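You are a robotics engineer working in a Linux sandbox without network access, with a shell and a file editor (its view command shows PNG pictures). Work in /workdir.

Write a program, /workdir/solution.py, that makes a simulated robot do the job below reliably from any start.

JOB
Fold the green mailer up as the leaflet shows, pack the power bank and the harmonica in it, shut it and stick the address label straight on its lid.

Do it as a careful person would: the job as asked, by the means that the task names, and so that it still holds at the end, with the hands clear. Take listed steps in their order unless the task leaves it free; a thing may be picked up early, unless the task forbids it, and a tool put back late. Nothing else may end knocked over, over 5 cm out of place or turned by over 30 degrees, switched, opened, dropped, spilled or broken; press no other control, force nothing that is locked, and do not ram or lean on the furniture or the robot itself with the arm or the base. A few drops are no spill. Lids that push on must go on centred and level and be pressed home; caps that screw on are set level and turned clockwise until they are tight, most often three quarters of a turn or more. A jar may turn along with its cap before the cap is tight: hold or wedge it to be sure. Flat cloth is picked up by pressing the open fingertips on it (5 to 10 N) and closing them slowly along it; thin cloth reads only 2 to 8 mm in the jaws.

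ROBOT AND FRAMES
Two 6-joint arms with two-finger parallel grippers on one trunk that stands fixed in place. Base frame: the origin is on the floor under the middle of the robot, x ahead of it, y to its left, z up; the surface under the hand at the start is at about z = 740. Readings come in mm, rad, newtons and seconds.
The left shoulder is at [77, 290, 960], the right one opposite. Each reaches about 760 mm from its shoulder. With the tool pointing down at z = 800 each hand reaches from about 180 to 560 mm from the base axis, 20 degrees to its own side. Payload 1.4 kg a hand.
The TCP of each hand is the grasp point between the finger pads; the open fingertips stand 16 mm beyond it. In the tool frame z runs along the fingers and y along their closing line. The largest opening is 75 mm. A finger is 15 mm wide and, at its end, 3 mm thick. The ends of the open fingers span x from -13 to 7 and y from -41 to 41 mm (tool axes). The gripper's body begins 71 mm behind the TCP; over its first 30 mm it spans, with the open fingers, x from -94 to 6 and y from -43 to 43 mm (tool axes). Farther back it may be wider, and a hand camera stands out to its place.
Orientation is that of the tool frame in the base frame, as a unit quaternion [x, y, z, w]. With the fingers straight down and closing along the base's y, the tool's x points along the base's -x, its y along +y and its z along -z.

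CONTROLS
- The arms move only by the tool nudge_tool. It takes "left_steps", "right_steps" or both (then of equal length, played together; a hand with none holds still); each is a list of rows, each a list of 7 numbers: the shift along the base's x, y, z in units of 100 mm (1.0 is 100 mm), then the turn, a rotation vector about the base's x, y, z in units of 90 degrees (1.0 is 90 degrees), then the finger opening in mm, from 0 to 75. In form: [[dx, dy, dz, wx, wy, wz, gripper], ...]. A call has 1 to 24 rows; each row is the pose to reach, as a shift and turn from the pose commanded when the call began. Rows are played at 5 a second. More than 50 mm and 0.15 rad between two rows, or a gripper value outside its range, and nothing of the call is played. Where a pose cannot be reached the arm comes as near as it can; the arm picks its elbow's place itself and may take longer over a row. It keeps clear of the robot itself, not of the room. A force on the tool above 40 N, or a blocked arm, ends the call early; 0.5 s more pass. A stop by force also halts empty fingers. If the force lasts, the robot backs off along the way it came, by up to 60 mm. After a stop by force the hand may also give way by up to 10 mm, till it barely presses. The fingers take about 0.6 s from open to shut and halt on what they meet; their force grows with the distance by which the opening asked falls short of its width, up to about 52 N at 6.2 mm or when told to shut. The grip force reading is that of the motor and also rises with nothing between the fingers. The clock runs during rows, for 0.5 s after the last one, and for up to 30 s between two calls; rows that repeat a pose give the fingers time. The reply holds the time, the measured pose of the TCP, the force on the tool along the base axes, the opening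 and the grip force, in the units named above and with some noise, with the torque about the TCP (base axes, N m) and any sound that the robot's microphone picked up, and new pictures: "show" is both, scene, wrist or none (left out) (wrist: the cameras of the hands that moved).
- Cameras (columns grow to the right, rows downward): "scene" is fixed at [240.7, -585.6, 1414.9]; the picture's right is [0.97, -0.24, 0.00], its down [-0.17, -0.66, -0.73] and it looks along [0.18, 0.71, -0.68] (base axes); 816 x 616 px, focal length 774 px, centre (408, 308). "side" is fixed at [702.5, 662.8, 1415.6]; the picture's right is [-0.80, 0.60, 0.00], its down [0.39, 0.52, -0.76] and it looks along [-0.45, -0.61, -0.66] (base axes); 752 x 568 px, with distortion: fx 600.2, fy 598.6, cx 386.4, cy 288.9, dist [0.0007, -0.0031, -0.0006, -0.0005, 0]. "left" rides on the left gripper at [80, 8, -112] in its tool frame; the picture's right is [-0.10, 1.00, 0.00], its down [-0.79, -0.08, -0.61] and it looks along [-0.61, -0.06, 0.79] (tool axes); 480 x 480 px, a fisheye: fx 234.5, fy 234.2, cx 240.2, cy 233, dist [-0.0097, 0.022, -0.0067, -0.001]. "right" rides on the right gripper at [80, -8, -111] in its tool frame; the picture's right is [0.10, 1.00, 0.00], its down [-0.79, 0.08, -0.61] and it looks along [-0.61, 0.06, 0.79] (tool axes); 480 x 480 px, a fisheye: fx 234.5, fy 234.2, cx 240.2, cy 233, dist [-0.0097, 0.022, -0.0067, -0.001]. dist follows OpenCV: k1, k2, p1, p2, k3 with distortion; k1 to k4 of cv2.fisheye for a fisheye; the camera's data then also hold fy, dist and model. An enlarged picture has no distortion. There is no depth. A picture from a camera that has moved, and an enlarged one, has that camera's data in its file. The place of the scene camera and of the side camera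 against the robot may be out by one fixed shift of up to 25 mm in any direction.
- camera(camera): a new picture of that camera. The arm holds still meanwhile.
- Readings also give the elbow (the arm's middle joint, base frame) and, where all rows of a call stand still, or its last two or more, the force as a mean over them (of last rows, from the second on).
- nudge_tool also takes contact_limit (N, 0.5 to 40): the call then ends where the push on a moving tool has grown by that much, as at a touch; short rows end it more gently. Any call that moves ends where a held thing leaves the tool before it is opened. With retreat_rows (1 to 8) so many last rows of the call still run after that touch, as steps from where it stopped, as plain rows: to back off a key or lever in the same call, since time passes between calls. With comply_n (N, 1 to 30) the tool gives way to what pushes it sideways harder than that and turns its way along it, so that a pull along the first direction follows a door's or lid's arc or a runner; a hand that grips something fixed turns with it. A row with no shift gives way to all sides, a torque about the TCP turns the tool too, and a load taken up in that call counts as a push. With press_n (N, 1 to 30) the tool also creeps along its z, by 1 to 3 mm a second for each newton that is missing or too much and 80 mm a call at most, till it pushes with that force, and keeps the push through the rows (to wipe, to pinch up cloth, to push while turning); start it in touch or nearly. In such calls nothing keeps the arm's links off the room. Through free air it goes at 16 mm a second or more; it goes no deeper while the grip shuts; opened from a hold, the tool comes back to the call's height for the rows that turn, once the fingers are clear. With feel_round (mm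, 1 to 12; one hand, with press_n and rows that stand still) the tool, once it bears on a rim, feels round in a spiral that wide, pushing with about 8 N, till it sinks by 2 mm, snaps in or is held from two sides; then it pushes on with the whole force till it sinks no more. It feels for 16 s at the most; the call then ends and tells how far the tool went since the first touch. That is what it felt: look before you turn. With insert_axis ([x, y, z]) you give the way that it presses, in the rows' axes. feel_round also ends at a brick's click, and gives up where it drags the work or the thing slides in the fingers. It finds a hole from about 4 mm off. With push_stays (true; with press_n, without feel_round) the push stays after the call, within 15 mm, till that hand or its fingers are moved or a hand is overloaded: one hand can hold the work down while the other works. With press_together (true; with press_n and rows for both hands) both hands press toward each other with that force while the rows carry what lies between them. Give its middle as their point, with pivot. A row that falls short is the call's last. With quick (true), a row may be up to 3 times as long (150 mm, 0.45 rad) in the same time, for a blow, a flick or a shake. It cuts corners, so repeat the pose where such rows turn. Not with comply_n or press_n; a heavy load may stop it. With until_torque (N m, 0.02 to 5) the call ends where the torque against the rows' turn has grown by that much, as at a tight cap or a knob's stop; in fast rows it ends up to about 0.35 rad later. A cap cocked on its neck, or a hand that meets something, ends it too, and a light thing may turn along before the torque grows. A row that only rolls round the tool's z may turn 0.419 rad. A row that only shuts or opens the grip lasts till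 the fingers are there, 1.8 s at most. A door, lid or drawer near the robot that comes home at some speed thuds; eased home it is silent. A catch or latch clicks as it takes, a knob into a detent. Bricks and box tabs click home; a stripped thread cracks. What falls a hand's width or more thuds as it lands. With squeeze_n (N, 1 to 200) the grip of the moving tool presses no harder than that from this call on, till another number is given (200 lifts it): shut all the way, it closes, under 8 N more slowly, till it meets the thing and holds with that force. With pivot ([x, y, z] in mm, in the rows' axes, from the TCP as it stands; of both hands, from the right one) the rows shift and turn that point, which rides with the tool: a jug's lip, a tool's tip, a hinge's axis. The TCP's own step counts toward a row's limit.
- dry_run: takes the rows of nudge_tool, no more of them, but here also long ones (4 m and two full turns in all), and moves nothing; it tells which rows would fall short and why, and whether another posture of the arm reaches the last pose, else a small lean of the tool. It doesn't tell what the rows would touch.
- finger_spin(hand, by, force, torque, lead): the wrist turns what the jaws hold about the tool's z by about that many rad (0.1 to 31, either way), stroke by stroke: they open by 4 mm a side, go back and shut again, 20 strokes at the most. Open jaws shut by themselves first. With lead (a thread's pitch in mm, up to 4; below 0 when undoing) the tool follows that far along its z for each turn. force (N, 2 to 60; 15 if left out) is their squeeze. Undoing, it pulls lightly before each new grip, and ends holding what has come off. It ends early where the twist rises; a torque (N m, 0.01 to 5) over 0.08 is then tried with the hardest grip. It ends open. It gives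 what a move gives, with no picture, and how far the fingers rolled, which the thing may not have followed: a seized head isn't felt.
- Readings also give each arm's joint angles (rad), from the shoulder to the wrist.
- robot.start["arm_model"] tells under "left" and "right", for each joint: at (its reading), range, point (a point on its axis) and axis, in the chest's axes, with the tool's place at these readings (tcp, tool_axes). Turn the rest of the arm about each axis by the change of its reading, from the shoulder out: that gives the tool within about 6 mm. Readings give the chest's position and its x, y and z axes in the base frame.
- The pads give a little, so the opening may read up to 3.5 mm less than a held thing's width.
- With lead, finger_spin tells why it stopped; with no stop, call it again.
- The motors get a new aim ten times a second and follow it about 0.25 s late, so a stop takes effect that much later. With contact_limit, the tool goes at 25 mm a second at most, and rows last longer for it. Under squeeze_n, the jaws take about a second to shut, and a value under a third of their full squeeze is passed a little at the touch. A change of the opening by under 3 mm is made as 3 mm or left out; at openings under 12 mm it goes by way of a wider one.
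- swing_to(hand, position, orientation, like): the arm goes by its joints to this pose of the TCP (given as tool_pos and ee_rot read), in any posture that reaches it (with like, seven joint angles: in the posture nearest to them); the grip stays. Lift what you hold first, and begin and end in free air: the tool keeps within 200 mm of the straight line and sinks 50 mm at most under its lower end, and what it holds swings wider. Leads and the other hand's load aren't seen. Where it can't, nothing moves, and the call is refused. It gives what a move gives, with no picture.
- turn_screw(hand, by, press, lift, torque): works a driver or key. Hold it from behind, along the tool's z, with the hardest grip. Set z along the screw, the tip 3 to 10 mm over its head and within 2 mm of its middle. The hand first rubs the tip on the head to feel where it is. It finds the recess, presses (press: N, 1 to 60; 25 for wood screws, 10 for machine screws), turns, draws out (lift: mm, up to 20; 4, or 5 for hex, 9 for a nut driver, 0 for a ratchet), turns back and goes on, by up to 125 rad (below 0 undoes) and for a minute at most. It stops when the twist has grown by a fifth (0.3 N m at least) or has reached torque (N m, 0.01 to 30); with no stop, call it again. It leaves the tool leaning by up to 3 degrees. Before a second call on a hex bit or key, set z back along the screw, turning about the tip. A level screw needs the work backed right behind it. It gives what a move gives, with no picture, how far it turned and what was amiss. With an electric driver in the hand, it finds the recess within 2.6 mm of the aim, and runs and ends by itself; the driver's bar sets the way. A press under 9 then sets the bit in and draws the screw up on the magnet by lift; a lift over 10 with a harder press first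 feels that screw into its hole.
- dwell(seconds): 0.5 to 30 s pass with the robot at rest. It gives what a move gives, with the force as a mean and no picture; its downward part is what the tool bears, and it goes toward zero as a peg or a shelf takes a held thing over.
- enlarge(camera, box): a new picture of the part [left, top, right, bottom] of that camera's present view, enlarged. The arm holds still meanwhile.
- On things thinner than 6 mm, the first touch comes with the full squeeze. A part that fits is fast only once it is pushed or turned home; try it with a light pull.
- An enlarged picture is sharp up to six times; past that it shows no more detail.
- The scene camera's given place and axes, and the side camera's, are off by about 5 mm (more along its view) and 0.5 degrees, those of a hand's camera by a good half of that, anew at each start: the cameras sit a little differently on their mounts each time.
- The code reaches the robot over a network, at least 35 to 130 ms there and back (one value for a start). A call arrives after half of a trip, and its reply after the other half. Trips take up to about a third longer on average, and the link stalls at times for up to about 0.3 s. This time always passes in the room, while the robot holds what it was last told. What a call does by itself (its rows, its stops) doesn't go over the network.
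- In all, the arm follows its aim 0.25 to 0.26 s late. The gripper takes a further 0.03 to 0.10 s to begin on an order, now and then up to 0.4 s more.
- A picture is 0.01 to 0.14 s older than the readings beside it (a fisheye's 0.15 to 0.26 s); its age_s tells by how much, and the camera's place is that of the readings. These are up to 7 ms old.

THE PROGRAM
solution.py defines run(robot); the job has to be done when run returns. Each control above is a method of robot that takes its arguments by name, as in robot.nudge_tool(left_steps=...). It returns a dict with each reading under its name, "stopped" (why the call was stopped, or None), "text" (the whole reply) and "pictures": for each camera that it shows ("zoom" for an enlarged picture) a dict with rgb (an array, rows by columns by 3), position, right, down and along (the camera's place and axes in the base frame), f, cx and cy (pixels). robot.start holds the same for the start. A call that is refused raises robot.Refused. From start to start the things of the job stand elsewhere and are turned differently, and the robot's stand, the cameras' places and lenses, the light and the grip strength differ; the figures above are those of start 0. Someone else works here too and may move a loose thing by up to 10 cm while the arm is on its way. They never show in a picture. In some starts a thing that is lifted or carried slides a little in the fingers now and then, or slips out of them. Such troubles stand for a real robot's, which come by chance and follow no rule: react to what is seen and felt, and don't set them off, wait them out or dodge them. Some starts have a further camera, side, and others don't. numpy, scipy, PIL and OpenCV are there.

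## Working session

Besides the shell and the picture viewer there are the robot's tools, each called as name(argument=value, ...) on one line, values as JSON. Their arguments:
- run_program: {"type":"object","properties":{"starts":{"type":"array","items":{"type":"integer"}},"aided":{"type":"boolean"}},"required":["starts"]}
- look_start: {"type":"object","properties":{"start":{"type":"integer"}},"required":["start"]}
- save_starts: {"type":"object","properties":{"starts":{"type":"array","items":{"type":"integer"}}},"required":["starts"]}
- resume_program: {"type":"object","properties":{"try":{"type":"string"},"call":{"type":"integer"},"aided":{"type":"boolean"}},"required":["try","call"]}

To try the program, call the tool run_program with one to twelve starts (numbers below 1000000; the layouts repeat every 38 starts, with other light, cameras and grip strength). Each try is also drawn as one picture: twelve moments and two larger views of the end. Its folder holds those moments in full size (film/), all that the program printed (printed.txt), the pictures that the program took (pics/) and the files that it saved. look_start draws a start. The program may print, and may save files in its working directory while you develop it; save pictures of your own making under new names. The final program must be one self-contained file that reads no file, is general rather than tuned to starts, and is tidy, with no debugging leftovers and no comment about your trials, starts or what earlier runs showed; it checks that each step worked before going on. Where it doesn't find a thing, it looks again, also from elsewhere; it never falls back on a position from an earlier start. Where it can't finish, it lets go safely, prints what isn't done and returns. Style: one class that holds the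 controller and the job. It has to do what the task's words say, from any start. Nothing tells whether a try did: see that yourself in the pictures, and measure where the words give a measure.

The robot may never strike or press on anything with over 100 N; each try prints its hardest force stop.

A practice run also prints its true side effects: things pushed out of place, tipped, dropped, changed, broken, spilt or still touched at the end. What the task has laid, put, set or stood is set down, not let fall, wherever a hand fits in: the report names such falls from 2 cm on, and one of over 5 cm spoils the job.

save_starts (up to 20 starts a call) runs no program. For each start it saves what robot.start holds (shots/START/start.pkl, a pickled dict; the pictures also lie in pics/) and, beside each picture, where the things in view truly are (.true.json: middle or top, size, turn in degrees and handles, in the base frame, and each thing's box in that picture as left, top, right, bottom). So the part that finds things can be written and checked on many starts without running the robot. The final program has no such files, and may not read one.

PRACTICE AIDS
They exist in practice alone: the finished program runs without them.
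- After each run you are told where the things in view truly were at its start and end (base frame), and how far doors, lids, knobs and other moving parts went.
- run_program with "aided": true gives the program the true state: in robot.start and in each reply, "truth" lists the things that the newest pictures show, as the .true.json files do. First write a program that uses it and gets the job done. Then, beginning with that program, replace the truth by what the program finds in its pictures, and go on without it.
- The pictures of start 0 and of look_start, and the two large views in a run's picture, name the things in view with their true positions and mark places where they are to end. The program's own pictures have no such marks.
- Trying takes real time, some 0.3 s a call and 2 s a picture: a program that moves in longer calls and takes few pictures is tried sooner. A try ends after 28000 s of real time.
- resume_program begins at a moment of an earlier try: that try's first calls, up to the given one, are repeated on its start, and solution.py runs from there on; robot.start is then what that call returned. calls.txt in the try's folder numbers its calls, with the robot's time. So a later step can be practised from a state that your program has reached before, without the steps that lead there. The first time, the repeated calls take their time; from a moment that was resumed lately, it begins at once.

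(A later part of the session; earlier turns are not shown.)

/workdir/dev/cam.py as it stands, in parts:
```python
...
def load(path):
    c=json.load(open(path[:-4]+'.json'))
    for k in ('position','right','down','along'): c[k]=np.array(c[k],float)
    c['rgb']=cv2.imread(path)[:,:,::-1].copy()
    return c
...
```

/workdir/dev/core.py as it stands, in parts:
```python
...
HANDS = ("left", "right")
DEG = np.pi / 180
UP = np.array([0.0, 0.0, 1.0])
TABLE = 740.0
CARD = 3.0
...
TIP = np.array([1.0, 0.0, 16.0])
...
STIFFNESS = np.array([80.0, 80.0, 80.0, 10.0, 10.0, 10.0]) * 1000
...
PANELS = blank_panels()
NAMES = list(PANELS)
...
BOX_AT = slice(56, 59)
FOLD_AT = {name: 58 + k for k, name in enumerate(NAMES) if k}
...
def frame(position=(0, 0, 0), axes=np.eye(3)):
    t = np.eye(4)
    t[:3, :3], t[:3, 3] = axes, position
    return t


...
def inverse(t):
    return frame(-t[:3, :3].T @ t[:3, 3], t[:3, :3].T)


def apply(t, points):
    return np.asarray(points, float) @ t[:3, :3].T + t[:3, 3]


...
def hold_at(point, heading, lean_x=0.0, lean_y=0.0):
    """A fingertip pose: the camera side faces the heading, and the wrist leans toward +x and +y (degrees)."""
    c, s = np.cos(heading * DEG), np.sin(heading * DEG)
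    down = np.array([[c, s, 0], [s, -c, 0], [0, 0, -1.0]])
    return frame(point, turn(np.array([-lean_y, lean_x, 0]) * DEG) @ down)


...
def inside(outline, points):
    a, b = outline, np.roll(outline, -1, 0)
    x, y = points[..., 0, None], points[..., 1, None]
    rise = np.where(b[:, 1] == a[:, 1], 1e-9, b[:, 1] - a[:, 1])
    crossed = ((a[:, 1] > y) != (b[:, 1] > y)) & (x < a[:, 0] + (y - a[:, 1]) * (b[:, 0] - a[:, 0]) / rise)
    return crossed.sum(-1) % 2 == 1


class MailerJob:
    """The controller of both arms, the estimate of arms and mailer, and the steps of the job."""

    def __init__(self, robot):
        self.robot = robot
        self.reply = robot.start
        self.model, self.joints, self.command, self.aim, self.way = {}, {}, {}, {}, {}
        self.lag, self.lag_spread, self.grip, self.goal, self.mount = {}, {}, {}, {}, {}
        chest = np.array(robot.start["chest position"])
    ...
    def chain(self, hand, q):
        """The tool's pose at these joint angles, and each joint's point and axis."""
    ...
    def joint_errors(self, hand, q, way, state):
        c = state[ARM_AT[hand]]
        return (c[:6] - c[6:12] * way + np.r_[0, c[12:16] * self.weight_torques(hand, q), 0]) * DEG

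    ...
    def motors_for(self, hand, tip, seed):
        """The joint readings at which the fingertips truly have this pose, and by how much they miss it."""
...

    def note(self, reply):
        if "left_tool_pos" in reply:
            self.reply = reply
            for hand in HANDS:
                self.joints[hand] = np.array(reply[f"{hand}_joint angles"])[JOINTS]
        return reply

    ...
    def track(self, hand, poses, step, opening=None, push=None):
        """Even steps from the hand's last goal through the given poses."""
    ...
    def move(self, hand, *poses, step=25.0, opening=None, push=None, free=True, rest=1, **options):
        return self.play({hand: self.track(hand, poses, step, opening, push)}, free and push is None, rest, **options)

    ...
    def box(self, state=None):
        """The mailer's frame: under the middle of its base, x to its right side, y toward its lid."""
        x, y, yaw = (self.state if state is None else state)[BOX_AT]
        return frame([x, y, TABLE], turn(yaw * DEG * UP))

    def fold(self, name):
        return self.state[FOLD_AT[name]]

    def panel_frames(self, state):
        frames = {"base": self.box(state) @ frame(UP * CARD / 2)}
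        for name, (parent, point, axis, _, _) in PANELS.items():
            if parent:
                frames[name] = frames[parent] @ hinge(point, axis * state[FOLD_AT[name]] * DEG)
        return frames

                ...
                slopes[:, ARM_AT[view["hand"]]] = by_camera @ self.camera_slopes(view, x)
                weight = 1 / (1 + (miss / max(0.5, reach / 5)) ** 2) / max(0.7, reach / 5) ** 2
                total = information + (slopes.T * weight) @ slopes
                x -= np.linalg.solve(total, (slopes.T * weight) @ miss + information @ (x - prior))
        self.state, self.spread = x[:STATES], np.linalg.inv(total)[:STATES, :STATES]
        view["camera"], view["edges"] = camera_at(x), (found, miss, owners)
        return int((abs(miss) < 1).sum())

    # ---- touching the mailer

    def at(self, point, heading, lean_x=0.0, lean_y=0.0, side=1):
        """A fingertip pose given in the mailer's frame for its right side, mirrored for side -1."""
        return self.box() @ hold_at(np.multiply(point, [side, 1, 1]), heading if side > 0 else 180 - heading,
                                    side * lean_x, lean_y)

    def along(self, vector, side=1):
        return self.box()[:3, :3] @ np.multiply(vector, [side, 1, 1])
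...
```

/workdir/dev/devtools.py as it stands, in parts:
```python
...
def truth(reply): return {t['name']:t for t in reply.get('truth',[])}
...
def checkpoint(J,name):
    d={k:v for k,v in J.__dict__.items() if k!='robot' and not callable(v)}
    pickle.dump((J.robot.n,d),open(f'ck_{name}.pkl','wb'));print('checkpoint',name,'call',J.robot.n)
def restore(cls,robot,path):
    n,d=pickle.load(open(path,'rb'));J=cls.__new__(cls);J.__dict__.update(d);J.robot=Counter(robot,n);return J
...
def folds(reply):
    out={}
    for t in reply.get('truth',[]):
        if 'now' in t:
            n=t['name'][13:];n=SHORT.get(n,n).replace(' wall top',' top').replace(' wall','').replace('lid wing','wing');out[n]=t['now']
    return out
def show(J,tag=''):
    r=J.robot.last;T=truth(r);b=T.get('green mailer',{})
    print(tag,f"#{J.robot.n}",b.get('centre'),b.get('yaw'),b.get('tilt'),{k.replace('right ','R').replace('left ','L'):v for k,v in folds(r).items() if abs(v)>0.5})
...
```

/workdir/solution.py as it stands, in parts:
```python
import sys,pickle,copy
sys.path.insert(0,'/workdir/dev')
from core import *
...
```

View /workdir/runs/019_start29/film.png

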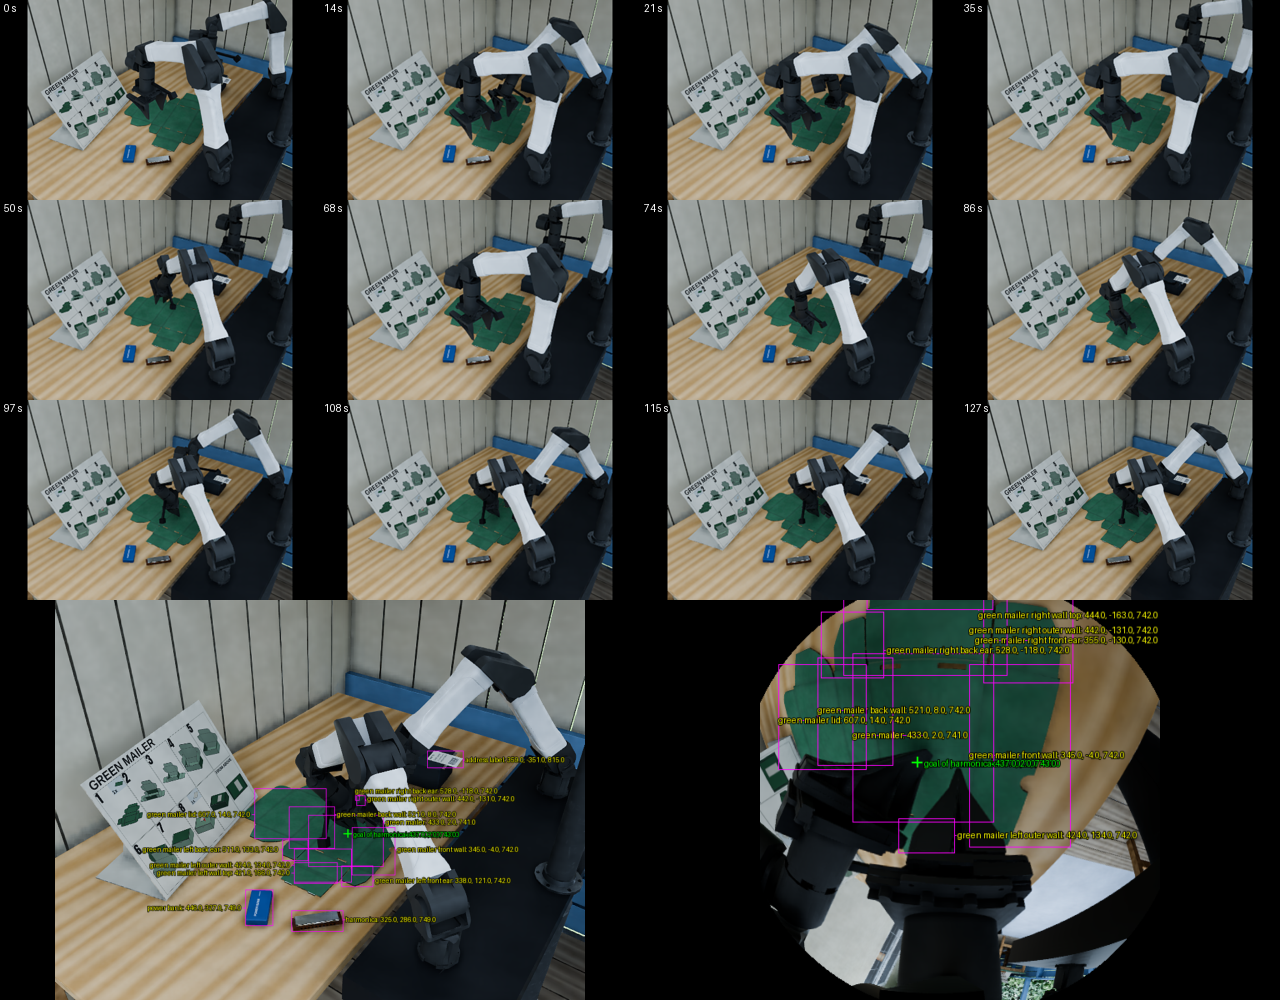

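```bash
cd /workdir
python3 - <<'E'
s=open('dev/core.py').read()
s=s.replace('''class MailerJob:''','''def hand_balls(opening):
    """Balls (x, y, z, radius) that cover a gripper, its wrist and its camera, in the fingertips' frame."""
    balls = []
    for depth in (2, 7, 13, 20, 28, 36, 45, 54, 62):
        back = np.interp(depth, [0, 7, 29, 50, 63, 70], [-6, -12, -32, -52, -72, -95])
        half = np.interp(depth, [0, 6, 26, 70], [2.5, 3, 7, 27]) / 2
        for x in np.linspace(back + half, 6 - half, int((6 - back) / max(2 * half, 8)) + 2):
            balls += [(x, side * (opening / 2 + half), -depth, half) for side in (-1, 1)]
    wide = max(46, opening / 2 + 27) - 10
    balls += [(x, y, -depth, 10) for x in np.linspace(-85, -4, 6) for y in np.linspace(-wide, wide, 7) for depth in (81, 95)]
    balls += [(-45, 0, -depth, 31) for depth in (125, 150, 175)]
    balls += [(x, 0, -136, 8) for x in range(-5, 75, 13)] + [(85, 0, -136, 23)]
    return np.array(balls)


def panel_gaps(frames, name, balls):
    """How far each ball is from a panel."""
    local, a = apply(inverse(frames[name]), balls[:, :3]), PANELS[name][3]
    side = np.roll(a, -1, 0) - a
    offset = local[:, None, :2] - a
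    share = np.clip((offset * side).sum(2) / (side ** 2).sum(1), 0, 1)
    beside = np.linalg.norm(offset - share[..., None] * side, axis=2).min(1) * ~inside(a, local[:, :2])
    return np.hypot(beside, np.maximum(abs(local[:, 2]) - CARD / 2, 0)) - balls[:, 3]


class MailerJob:''')
s=s.replace('''    def note(self, reply):''','''    def arm_balls(self, hand, q, opening):
        """Balls that cover the hand and the forearm at these joint readings."""
        tool, points, _ = self.chain(hand, q + self.joint_errors(hand, q, 0, self.state))
        foot, balls = self.foot(hand, self.state), hand_balls(opening)
        balls[:, :3] = apply(foot @ tool @ frame(TIP), balls[:, :3])
        links = [points[4] + s * (points[3] - points[4]) for s in (0, 0.5)]
        links += [points[3] + s * (points[2] - points[3]) for s in np.linspace(0, 1, 7)]
        return np.vstack([balls, np.c_[apply(foot, links), np.full(len(links), 45.0)]])

    def note(self, reply):''')
a=s.index('    # ---- touching the mailer')
open('dev/core.py','w').write(s[:a].rstrip()+'\n')
E
cat > dev/job.py <<'E'
from core import *
import core

SIDE = {"left": -1, "right": 1}
OTHER = {"left": "right", "right": "left"}
CREASE = 1.2


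def rest_after(most):
    """The angle to which a crease springs back from the furthest that it has been folded."""
    return max(0.0, 0.6 * (most - 13))


def between(angle, table):
    """Interpolates the rows (angle, values...) of a table."""
    table = np.array(table, float)
    return np.array([np.interp(angle, table[:, 0], column) for column in table[:, 1:].T])


class Job(MailerJob):

    def prepare(self):
        self.most = dict.fromkeys(NAMES, 0.0)
        self.load = dict.fromkeys(HANDS, 0.0)
        self.busy = ()

    # ---- touching the mailer

    def at(self, hand, point, heading, lean_x=0.0, lean_y=0.0):
        """A fingertip pose given in the mailer's frame as for the right hand, and mirrored for the left."""
        side = SIDE[hand]
        return self.box() @ hold_at(np.multiply(point, [side, 1, 1]), heading if side > 0 else -180 - heading,
                                    side * lean_x, lean_y)

    def toward(self, hand, vector):
        return self.box()[:3, :3] @ np.multiply(vector, [SIDE[hand], 1, 1])

    def local(self, hand, point=None):
        point = self.tip(hand)[:3, 3] if point is None else point
        return apply(inverse(self.box()), point) * [SIDE[hand], 1, 1]

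    def folded(self, angles):
        state = self.state.copy()
        for name, angle in angles.items():
            state[FOLD_AT[name]] = angle
        return self.panel_frames(state)

    def creased(self, name, angle):
        self.most[name] = max(self.most[name], angle)
        self.state[FOLD_AT[name]] = rest_after(self.most[name])

    def ready(self, hand):
        """Takes the hand up and out to its side of the mailer."""
        self.move(hand, self.at(hand, (235, -40, 140), -80, 15, -15), opening=0, step=35)

    def press(self, hand, pose, force):
        """Sets the shut fingers down at a pose and bears on it."""
        self.move(hand, frame(UP * 8) @ pose, opening=0, step=15)
        self.settle(hand, 1.5)
        self.play({hand: self.track(hand, [pose], 3, push=-2 * UP) + [(pose, 0, -f * UP) for f in (4, force / 2, force)]}, False)
        self.load[hand] = force

    def ease(self, hand, *poses, step=12):
        """Takes the push off the hand where it is, then goes on through the poses."""
        here = self.goal[hand] = self.tip(hand)
        rows = [(here, self.grip[hand], -self.load[hand] * share * UP) for share in (0.5, 0.15, 0)]
        self.load[hand] = 0
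        self.play({hand: rows + self.track(hand, poses, step)}, False)

    def hold(self, hand, point, attitude, force=18, over=75):
        pose = self.at(hand, (*point, CARD), *attitude)
        self.move(hand, frame(UP * over) @ pose, opening=0)
        self.press(hand, pose, force)

    def let_go(self, hand, over=75):
        self.ease(hand, frame(UP * 15) @ self.tip(hand), frame(UP * over) @ self.goal[hand])
        self.ready(hand)

    def lift(self, hand, edge, inward, radius, attitude, angle, radial, moment, opening=0):
        """Raises a flap that lies on the table by the friction of a fingertip on its edge."""
        inward, edge = np.array([*inward, 0.0]), np.array([*edge, 0.0])
        holder, shift = OTHER[hand], frame([0, opening / 2 * SIDE[hand], 0])

        def pose(point, t=0):
            return self.at(hand, point, *between(t, attitude)) @ shift

        def finger():
            return self.local(hand, (self.tip(hand) @ inverse(shift))[:3, 3])

        self.move(hand, pose(edge - 7 * inward + 70 * UP), opening=opening)
        self.move(hand, pose(edge - 7 * inward + 8 * UP), step=15)
        self.settle(hand, 1.5)
        self.move(hand, pose(edge - 7 * inward - UP), step=3, push=-4 * UP, rest=0)
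        self.play({hand: [(pose(edge - inward - UP), opening, self.toward(hand, radial * k * inward - 4 * UP))
                          for k in (0.3, 0.6, 1)]}, False)
        start = finger()
        self.trace("loaded", hand, start)
        pivot = edge + ((start - edge) @ inward + radius) * inward + UP
        reached = 0.0
        while reached < angle - 3:
            rows = []
            for t in np.linspace(reached, min(reached + 16, angle), 5)[1:]:
                out = np.sin(t * DEG) * UP - np.cos(t * DEG) * inward
                on = np.cos(t * DEG) * UP + np.sin(t * DEG) * inward
                rows.append((pose(pivot + radius * out, t), opening,
                             self.toward(hand, min(t / 15, 1) * moment / radius * on - radial * out)))
            self.play({hand: rows}, False, rest=0)
            arm = finger() - pivot
            before, reached = reached, np.arctan2(arm[2], -arm @ inward) / DEG
            self.trace("lifting", hand, arm, reached)
            if np.hypot(arm[2], arm @ inward) < radius - 9 or reached < before + 1:
                break
        here = finger()
        self.ease(hand, pose(here - 12 * inward + 14 * UP, reached), pose(here - 25 * inward + 45 * UP, reached), step=6)
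        return reached

    def sweep(self, hand, name, on, spot, last, attitude, bent=None, extra=1.5, clear=14):
        """Folds a crease to an angle by pushing on the outside of a panel, and lets it spring back."""
        _, point, axis, outline, _ = PANELS[name]
        moment = CREASE * np.ptp(outline @ axis[:2])
        rest = self.fold(name)

        def row(angle, pushing=0.0, back=0.0):
            frames = self.folded({name: angle, **(bent or {})})
            place = apply(frames[on], [spot[0] * SIDE[hand], spot[1], -5])
            way = np.cross(frames[name][:3, :3] @ axis, place - apply(frames[name], point))
            pose = self.at(hand, self.local(hand, place), *between(angle, attitude)) @ frame([0, 0, -back])
            pose[2, 3] = max(pose[2, 3], TABLE + 5)
            return pose, 0, pushing * way / (way @ way)

        def strain(angle):
            return moment * np.clip((angle - rest) / max(self.most[name] - rest, 15), 0, 1)

        first = rest - clear
        self.move(hand, row(first, back=60)[0], opening=0)
        self.move(hand, row(first)[0], step=12)
        rows = [row(angle, strain(angle)) for angle in np.linspace(first, last, int((last - first) / 5))]
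        self.play({hand: rows + [row(last, extra * moment)] * 3}, False, rest=4)
        self.trace("swept", hand, name)
        self.creased(name, last)
        rest = self.fold(name)
        self.play({hand: [row(angle, strain(angle)) for angle in np.linspace(last, rest - clear, 12)]
                   + [row(rest - clear, back=back) for back in (15, 35, 60)]}, False)

    def trace(self, *what):
        pass

    # ---- the steps

    def start_front(self, hand="right", radial=10, opening=30):
        self.hold(OTHER[hand], (45, 40), (0, 22, 0), 22)
        self.move(hand, self.at(hand, (150, -125, 110), -40))
        angle = self.lift(hand, (45, -117.8), (0, 1), 59, [(0, 0, 0, -6), (80, 0, 5, -10)], 70, radial, 240, opening)
        self.creased("front", angle)
        self.move(hand, self.at(hand, (150, -125, 110), -40))
        self.ready(hand)

    def start_wing(self, hand):
        self.hold(OTHER[hand], (15, 180), (-55, 22, -30), 14)
        angle = self.lift(hand, (142.1, 186), (-1, 0), 50, [(0, -90, -2, -30), (60, -90, 12, -30)], 52, 6, 130)
        self.creased(f"{hand} wing", angle)
        self.let_go(OTHER[hand])

    def raise_back(self, hand):
        holder, wing = OTHER[hand], f"{hand} wing"
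        attitude = [(0, -90, 52, -20), (90, -90, 52, -10), (170, -90, 40, -10)]
        self.hold(holder, (75, -35), (-40, 30, -10), 15)
        self.sweep(hand, "back", wing, (122, 190), 95, attitude, extra=1, clear=5)
        self.let_go(holder)
        self.hold(holder, (195, 0), (-90, 20, -10), 20)
        self.sweep(hand, "back", wing, (112, 190), 172, attitude, clear=8)
        self.ready(hand)
        self.let_go(holder)
E
cat > dev/mock.py <<'E'
import sys,pickle,inspect
sys.path.insert(0,'/workdir/dev')
from job import *
from devtools import *
class Mock(Job):
    def __init__(s,x=420,y=0,yaw=-90,quiet=False):
        class Rb: start=pickle.load(open('/workdir/shots/29/start.pkl','rb'))
        Job.__init__(s,Rb);s.prepare();s.state[BOX_AT]=[x,y,yaw];s.q={};s.quiet=quiet;s.seen={}
        s.poses={}
        for h in HANDS:
            s.goal[h]=s.at(h,(235,-40,140),-80,15,-15);s.joints[h]=s.motors_for(h,s.goal[h],s.joints[h])[0];s.grip[h]=0
    def tip(s,h):return s.goal[h]
    def folded(s,angles):
        s.anim=dict(angles);return Job.folded(s,angles)
    def at(s,*a,**k):
        p=Job.at(s,*a,**k)
        if getattr(s,'anim',None):s.poses[np.round(p[:3,3]).tobytes()]=s.anim;s.anim=None
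        return p
    def settle(s,*a):pass
    def dwell(s,*a):pass
    def play(s,tracks,free=True,rest=1,**o):
        st=[f for f in inspect.stack()[1:8] if f.filename.endswith('job.py')]
        tag='/'.join(f'{f.function}:{f.lineno}' for f in st[::-1][:2])
        worst={}
        def rec(k,v,info):
            if v<worst.get(k,(1e9,))[0]:worst[k]=(v,info)
        for k in range(len(list(tracks.values())[0])):
            for h,tr in tracks.items():
                pose,op,push=tr[k]
                q,miss=s.motors_for(h,pose,s.joints[h]);s.joints[h]=q;s.goal[h]=pose;s.grip[h]=op
                lim=s.model[h]['range'];m=np.minimum(q-lim[:,0],lim[:,1]-q)/DEG
                here=np.round(s.local(h,pose[:3,3])).astype(int).tolist()
                rec('reach',-miss+1 if miss>1 else 99,(h[0],here));rec('J%d'%(m.argmin()+1),m.min(),(h[0],here))
                if push is not None:
                    t,p,a=s.chain(h,q);aim=q+np.cross(a,apply(t,TIP)-p)@push/STIFFNESS
                    rec('offset',100-np.linalg.norm(s.chain(h,aim)[0][:3,3]-t[:3,3]),(h[0],here))
                    m=np.minimum(aim-lim[:,0],lim[:,1]-aim)/DEG;rec('J%d'%(m.argmin()+1),m.min(),(h[0],here))
            fr=Job.folded(s,s.poses.get(np.round(pose[:3,3]).tobytes(),{}))
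            B={h:s.arm_balls(h,s.joints[h],s.grip[h]) for h in HANDS}
            for h in HANDS:
                b=B[h];d=apply(inverse(s.goal[h]),b[:,:3]);far=d[:,2]<-22;b=b[far];d=d[far]
                for n in NAMES:
                    g=panel_gaps(fr,n,b);i=g.argmin();rec(h[0]+':'+n,g[i],(np.round(d[i]).astype(int).tolist(),here))
                rec(h[0]+':table',(b[:,2]-b[:,3]).min()-TABLE,here)
                near=b[b[:,2]-b[:,3]<905];rec(h[0]+':platform',(near[:,0]-near[:,3]).min()-160 if len(near) else 99,here)
            a,b=B['left'],B['right'];g=np.linalg.norm(a[:,None,:3]-b[None,:,:3],axis=2)-a[:,None,3]-b[None,:,3]
            rec('arms',g.min()-20,here)
        for k,(v,info) in worst.items():
            key=(tag.split(':')[0],k)
            if v<5 and v<s.seen.get(key,99)-2:s.seen[key]=v;print(' ',tag,k,round(v),str(info).replace(' ',''))
        return True
E
cat > dev/m1.py <<'E'
from mock import *
for x in(340,460):
    print(x);J=Mock(x);J.start_front();J.let_go('left');J.start_wing('left');J.raise_back('left')
E
cd dev; time python3 m1.py
```

```text
340Traceback (most recent call last):
  File "/workdir/dev/m1.py", line 3, in <module>
    print(x);J=Mock(x);J.start_front();J.let_go('left');J.start_wing('left');J.raise_back('left')
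               ~~~~^^^
  File "/workdir/dev/mock.py", line 8, in __init__
    Job.__init__(s,Rb);s.prepare();s.state[BOX_AT]=[x,y,yaw];s.q={};s.quiet=quiet;s.seen={}
    ~~~~~~~~~~~~^^^^^^
  File "/workdir/dev/core.py", line 198, in __init__
    self.goal[hand] = self.tip(hand)
                      ~~~~~~~~^^^^^^
  File "/workdir/dev/mock.py", line 12, in tip
    def tip(s,h):return s.goal[h]
                        ~~~~~~^^^
KeyError: 'left'

real	0m0.459s
user	0m0.538s
sys	0m0.052s
```

```bash
cd /workdir/dev; sed -i 's/def tip(s,h):return s.goal\[h\]/def tip(s,h):return s.goal.get(h,np.eye(4))/' mock.py; time python3 m1.py
```

```text
340
  start_front:153/lift:90 r:platform -15 [45,-140,68]
  start_wing:159/hold:73 offset -9 ('r',[15,180,3])
  raise_back:168/sweep:136 l:left wing -1 ([2,-4,-28],[122,190,5])
  raise_back:171/sweep:136 l:left wing -4 ([-10,-4,-28],[112,155,90])
  raise_back:171/sweep:138 l:platform -20 [112,-71,16]
460
  start_front:151/hold:73 offset -4 ('l',[45,40,3])
  start_wing:159/hold:73 offset -27 ('r',[15,180,3])
  raise_back:168/sweep:136 reach -5 ('l',[122,190,5])
  raise_back:168/sweep:136 l:left wing -3 ([-3,-4,-22],[122,190,5])
  raise_back:168/sweep:138 reach -387 ('l',[122,122,117])
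  raise_back:168/sweep:138 J3 -5 ('l',[122,132,110])
  raise_back:168/sweep:138 l:left inner -6 ([199,130,-57],[122,122,117])
  raise_back:168/sweep:138 l:table -89 [122,122,117]
  raise_back:168/sweep:138 J4 -8 ('l',[122,122,117])
  raise_back:168/sweep:142 reach -398 ('l',[168,134,133])
  raise_back:168/sweep:142 l:table -121 [122,140,105]
  raise_back:171/sweep:138 l:left outer 3 ([-148,87,-30],[112,-71,16])
  raise_back:171/sweep:138 l:left top -2 ([-148,87,-30],[112,-71,16])
  raise_back:171/sweep:138 l:left inner -29 ([-111,83,-50],[112,-71,16])
  raise_back:171/sweep:138 J2 -6 ('l',[112,-71,16])Traceback (most recent call last):
  File "/workdir/dev/m1.py", line 3, in <module>
    print(x);J=Mock(x);J.start_front();J.let_go('left');J.start_wing('left');J.raise_back('left')
                                                                             ~~~~~~~~~~~~^^^^^^^^
  File "/workdir/dev/job.py", line 172, in raise_back
    self.ready(hand)
    ~~~~~~~~~~^^^^^^
  File "/workdir/dev/job.py", line 54, in ready
    self.move(hand, self.at(hand, (235, -40, 140), -80, 15, -15), opening=0, step=35)
    ~~~~~~~~~^^^^^^^^^^^^^^^^^^^^^^^^^^^^^^^^^^^^^^^^^^^^^^^^^^^^^^^^^^^^^^^^^^^^^^^^
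  File "/workdir/dev/core.py", line 366, in move
    return self.play({hand: self.track(hand, poses, step, opening, push)}, free and push is None, rest, **options)
           ~~~~~~~~~^^^^^^^^^^^^^^^^^^^^^^^^^^^^^^^^^^^^^^^^^^^^^^^^^^^^^^^^^^^^^^^^^^^^^^^^^^^^^^^^^^^^^^^^^^^^^^
  File "/workdir/dev/mock.py", line 43, in play
    g=panel_gaps(fr,n,b);i=g.argmin();rec(h[0]+':'+n,g[i],(np.round(d[i]).astype(int).tolist(),here))
                           ~~~~~~~~^^
ValueError: attempt to get argmin of an empty sequence

real	0m7.291s
user	0m7.112s
sys	0m0.368s
```

```bash
cd /workdir/dev; sed -i 's/for x in(340,460)/for x in(335,410)/' m1.py; sed -i 's/attitude = \[(0, -90, 52, -20), (90, -90, 52, -10), (170, -90, 40, -10)\]/attitude = [(0, -90, 50, -25), (90, -90, 50, -18), (170, -90, 40, 0)]/; s/(15, 180), (-55, 22, -30), 14/(15, 180), (-60, 18, -25), 12/; s/(45, 40), (0, 22, 0), 22/(45, 40), (0, 18, 0), 22/' job.py; time python3 m1.py
```

```text
335
  start_front:153/lift:90 r:platform -20 [45,-140,68]
  raise_back:168/sweep:136 l:left wing -2 ([2,-4,-28],[122,190,5])
  raise_back:171/sweep:138 l:left wing -4 ([0,-6,-36],[112,95,128])
  raise_back:171/sweep:138 l:platform -4 [112,-71,16]
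410
  raise_back:168/sweep:136 l:left wing -2 ([2,-4,-28],[122,190,5])
  raise_back:171/sweep:138 l:left wing -4 ([0,-6,-36],[112,95,128])
real	0m7.290s
user	0m7.050s
sys	0m0.436s
```

```bash
cd /workdir; cat >> dev/devtools.py <<'E'
def devjob(path):
    import job
    class D(job.Job):
        def trace(s,tag,hand,*a):
            f={k.replace('right ','R').replace('left ','L'):round(v) for k,v in folds(s.reply).items() if abs(v)>1.5}
            print(f'#{s.robot.n}',tag,*[np.round(x,1) if not isinstance(x,str) else x for x in a],'err',s.local(hand)-s.local(hand,s.goal[hand][:3,3]),str(f).replace("'",""))
        def sync(s,tag=''):
            """aided: take the truth as the estimate"""
            T=truth(s.reply);b=T['green mailer'];old=s.state[56:59].copy()
            A=[];
            fr=s.folded({})
            for n,t in T.items():
                if 'pivot' in t:
                    k=list(folds({'truth':[t]}))[0];s.state[job.FOLD_AT[k]]=t['now']
                    if job.PANELS[k][0]=='base':A.append((job.PANELS[k][1][:2],t['pivot'][:2]))
            yaw=b['yaw']
            if len(A)>=2:
                a=np.array([x for x,_ in A]+[[0,0]]);c=np.array([x for _,x in A]+[b['centre'][:2]]);a-=a.mean(0);c-=c.mean(0)
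                y2=np.degrees(np.arctan2((a[:,0]*c[:,1]-a[:,1]*c[:,0]).sum(),(a*c).sum()));yaw=np.clip(y2,yaw-.5,yaw+.5)
            s.state[56:59]=[*b['centre'][:2],yaw];show(s,tag)
    def make(robot):
        J=restore(D,robot,path)
        if not hasattr(J,'most'):J.prepare()
        return J
    return make
E
cat > solution.py <<'E'
import sys
sys.path.insert(0,'/workdir/dev')
from job import *
from devtools import *
def run(robot):
    J=devjob('/workdir/runs/019_start29/ck_can.pkl')(robot)
    for h in HANDS:J.ready(h)
    J.start_front();J.sync('front');J.let_go('left');checkpoint(J,'a')
    J.start_wing('left');J.sync('wing');checkpoint(J,'b')
    if J.fold('left wing')<10:return
    J.raise_back('left');J.sync('back');checkpoint(J,'c')
E
```

```text
(no output)
```

resume_program(try="runs/019_start29", call=44, aided=true)

```text
start 29: the program ran to its end; ended at 166 s after 43 calls; force stops 0; side effects: none; picture: runs/020_start29/film.png
truly, at the start (base frame, mm): green mailer middle [404.0, -6.0, 741.0], turned -78.0 degrees; power bank middle [446.0, 327.0, 749.0], turned -57.0 degrees; green mailer inside top [408.0, -6.0, 743.0], turned -78.0 degrees; harmonica middle [325.0, 286.0, 749.0], turned -133.0 degrees; address label middle [359.0, -351.0, 815.0], turned -85.0 degrees; green mailer right front ear middle [345.0, -148.0, 741.0], turned to -0.0 degrees (shut 90.0, open 0.0); green mailer left inner wall middle [364.0, 186.0, 741.0], turned to 0.0 degrees (shut 90.0, open 0.0); green mailer left wall top middle [370.0, 155.0, 741.0], turned to 0.0 degrees (shut 90.0, open 0.0); green mailer front wall middle [318.0, -24.0, 741.0], turned to 0.0 degrees (shut 90.0, open 0.0); green mailer left outer wall middle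 [377.0, 123.0, 741.0], turned to -0.0 degrees (shut 90.0, open 0.0); green mailer right outer wall middle [431.0, -136.0, 741.0], turned to -0.0 degrees (shut 90.0, open 0.0); green mailer right wall top middle [438.0, -168.0, 741.0], turned to 0.0 degrees (shut 90.0, open 0.0); green mailer left back ear middle [463.0, 135.0, 741.0], turned to 0.0 degrees (shut 90.0, open 0.0); green mailer right inner wall middle [445.0, -199.0, 741.0], turned to 0.0 degrees (shut 90.0, open 0.0); green mailer left front ear middle [293.0, 99.0, 741.0], turned to -0.0 degrees (shut 90.0, open 0.0); green mailer right back ear middle [515.0, -112.0, 741.0], turned to 0.0 degrees (shut 90.0, open 0.0)
truly, at the end (base frame, mm): green mailer middle [417.0, -2.0, 742.0], turned -82.0 degrees; power bank middle [446.0, 327.0, 749.0], turned -57.0 degrees; green mailer inside top [421.0, -2.0, 743.0], turned -82.0 degrees; harmonica middle [325.0, 286.0, 749.0], turned -133.0 degrees; address label middle [359.0, -351.0, 815.0], turned -85.0 degrees; green mailer left lid wing middle [576.0, 134.0, 742.0], turned to 0.0 degrees (shut 90.0, open 0.0); green mailer left back ear middle [486.0, 134.0, 742.0], turned to 0.1 degrees (shut 90.0, open 0.0); label feeder middle [400.0, -347.0, 777.0], turned -85.0 degrees; green mailer right inner wall middle [443.0, -197.0, 742.0], turned to -0.0 degrees (shut 90.0, open 0.0); green mailer right wall top middle [439.0, -166.0, 742.0], turned to 0.1 degrees (shut 90.0, open 0.0); green mailer right front ear middle [348.0, -139.0, 742.0], turned to 0.0 degrees (shut 90.0, open 0.0); green mailer left wall top middle [395.0, 161.0, 742.0], turned to 0.1 degrees (shut 90.0, open 0.0); green mailer lid middle [590.0, 21.0, 741.0], turned to 0.0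 degrees (shut 90.0, open 0.0); green mailer left outer wall middle [399.0, 129.0, 742.0], turned to 0.0 degrees (shut 90.0, open 0.0); green mailer left inner wall middle [391.0, 193.0, 742.0], turned to -0.0 degrees (shut 90.0, open 0.0); green mailer right outer wall middle [435.0, -134.0, 742.0], turned to 0.0 degrees (shut 90.0, open 0.0)
truly, parts that move: green mailer right front ear turns from 90 (shut) to 0 (open) degrees: -0 at the start, -0 to -0 on the way, 0 at the end; green mailer left inner wall turns from 90 (shut) to 0 (open) degrees: 0 at the start, 0 to 0 on the way, -0 at the end; green mailer left wall top turns from 90 (shut) to 0 (open) degrees: 0 at the start, 0 to 0.1 on the way, 0.1 at the end; green mailer front wall turns from 90 (shut) to 0 (open) degrees: 0 at the start, 0 to 0 on the way, -0 at the end; green mailer left outer wall turns from 90 (shut) to 0 (open) degrees: -0 at the start, -0 to -0 on the way, 0 at the end; green mailer right outer wall turns from 90 (shut) to 0 (open) degrees: -0 at the start, -0 to -0 on the way, 0 at the end; green mailer right wall top turns from 90 (shut) to 0 (open) degrees: 0 at the start, 0 to 0.1 on the way, 0.1 at the end; green mailer left back ear turns from 90 (shut) to 0 (open) degrees: 0 at the start, 0 to 0.1 on the way, 0.1 at the end
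#60 loaded [ 37.8 -85.5   7.4] err [-7.3 33.6  6.7] {}
NOTE 114.6 ['right hand out of reach, approached as far as the arm can: row 1 (row 1: the arm would meet the other arm; short by 13.0 mm and 0.017 rad)']
#61 lifting [ -2.8 -48.2   6.2] 7.3 err [0.0 0.0 0.0] {}
NOTE 116.0 ['right hand out of reach, approached as far as the arm can: row 4 (row 4: the arm would meet the other arm; short by 11.0 mm and 0.035 rad)']
front #64 [413.0, -5.0, 741.0] -83.0 0 {}
checkpoint a call 66
NOTE 131.0 ['right hand out of reach, approached as far as the arm can: row 14 (row 14: the arm is stretched; short by 10.0 mm and 0.017 rad)']
#79 loaded [144.6 182.1   4.3] err [ 1.5 -3.9  5.3] {}
#80 lifting [47.8 -4.4  8.4] 9.9 err [-0.3 -4.4 -5.4] {Lwing: 5}
#81 lifting [47.0 -4.4 12.7] 15.1 err [ 2.1 -4.4 -9.1] {Lwing: 10}
#82 lifting [46.7 -4.6 14.1] 16.7 err [  3.9  -4.6 -11.8] {Lwing: 12}
#83 lifting [46.9 -4.5 15.0] 17.7 err [  4.8  -4.5 -12.0] {Lwing: 13}
#84 lifting [46.7 -4.6 15.1] 17.9 err [  5.1  -4.6 -12.7] {Lwing: 13}
wing #87 [417.0, -2.0, 742.0] -82.0 0 {}
checkpoint b call 87
```

```bash
cd /workdir; ls; ls dev; wc -l dev/*.py; cat solution.py
```

```text
dev
pics
runs
shots
solution.py
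start0
view
__pycache__
cam.py
core.py
devtools.py
fits005.pkl
fits007.pkl
flat.py
job.py
kin.py
lay.py
leaf.py
m1.py
mock.py
mont.py
summ.py
t1.py
t10.py
t11.py
t2.py
t3.py
t4.py
t5.py
t6.py
t7.py
t8.py
t9.py
   27 dev/cam.py
  536 dev/core.py
   75 dev/devtools.py
   51 dev/flat.py
  173 dev/job.py
   38 dev/kin.py
   18 dev/lay.py
    3 dev/leaf.py
    3 dev/m1.py
   51 dev/mock.py
   17 dev/mont.py
   11 dev/summ.py
    7 dev/t1.py
   20 dev/t10.py
   18 dev/t11.py
   18 dev/t2.py
   16 dev/t3.py
   28 dev/t4.py
   33 dev/t5.py
   22 dev/t6.py
   35 dev/t7.py
   18 dev/t8.py
   16 dev/t9.py
 1234 total
import sys
sys.path.insert(0,'/workdir/dev')
from job import *
from devtools import *
def run(robot):
    J=devjob('/workdir/runs/019_start29/ck_can.pkl')(robot)
    for h in HANDS:J.ready(h)
    J.start_front();J.sync('front');J.let_go('left');checkpoint(J,'a')
    J.start_wing('left');J.sync('wing');checkpoint(J,'b')
    if J.fold('left wing')<10:return
    J.raise_back('left');J.sync('back');checkpoint(J,'c')
```

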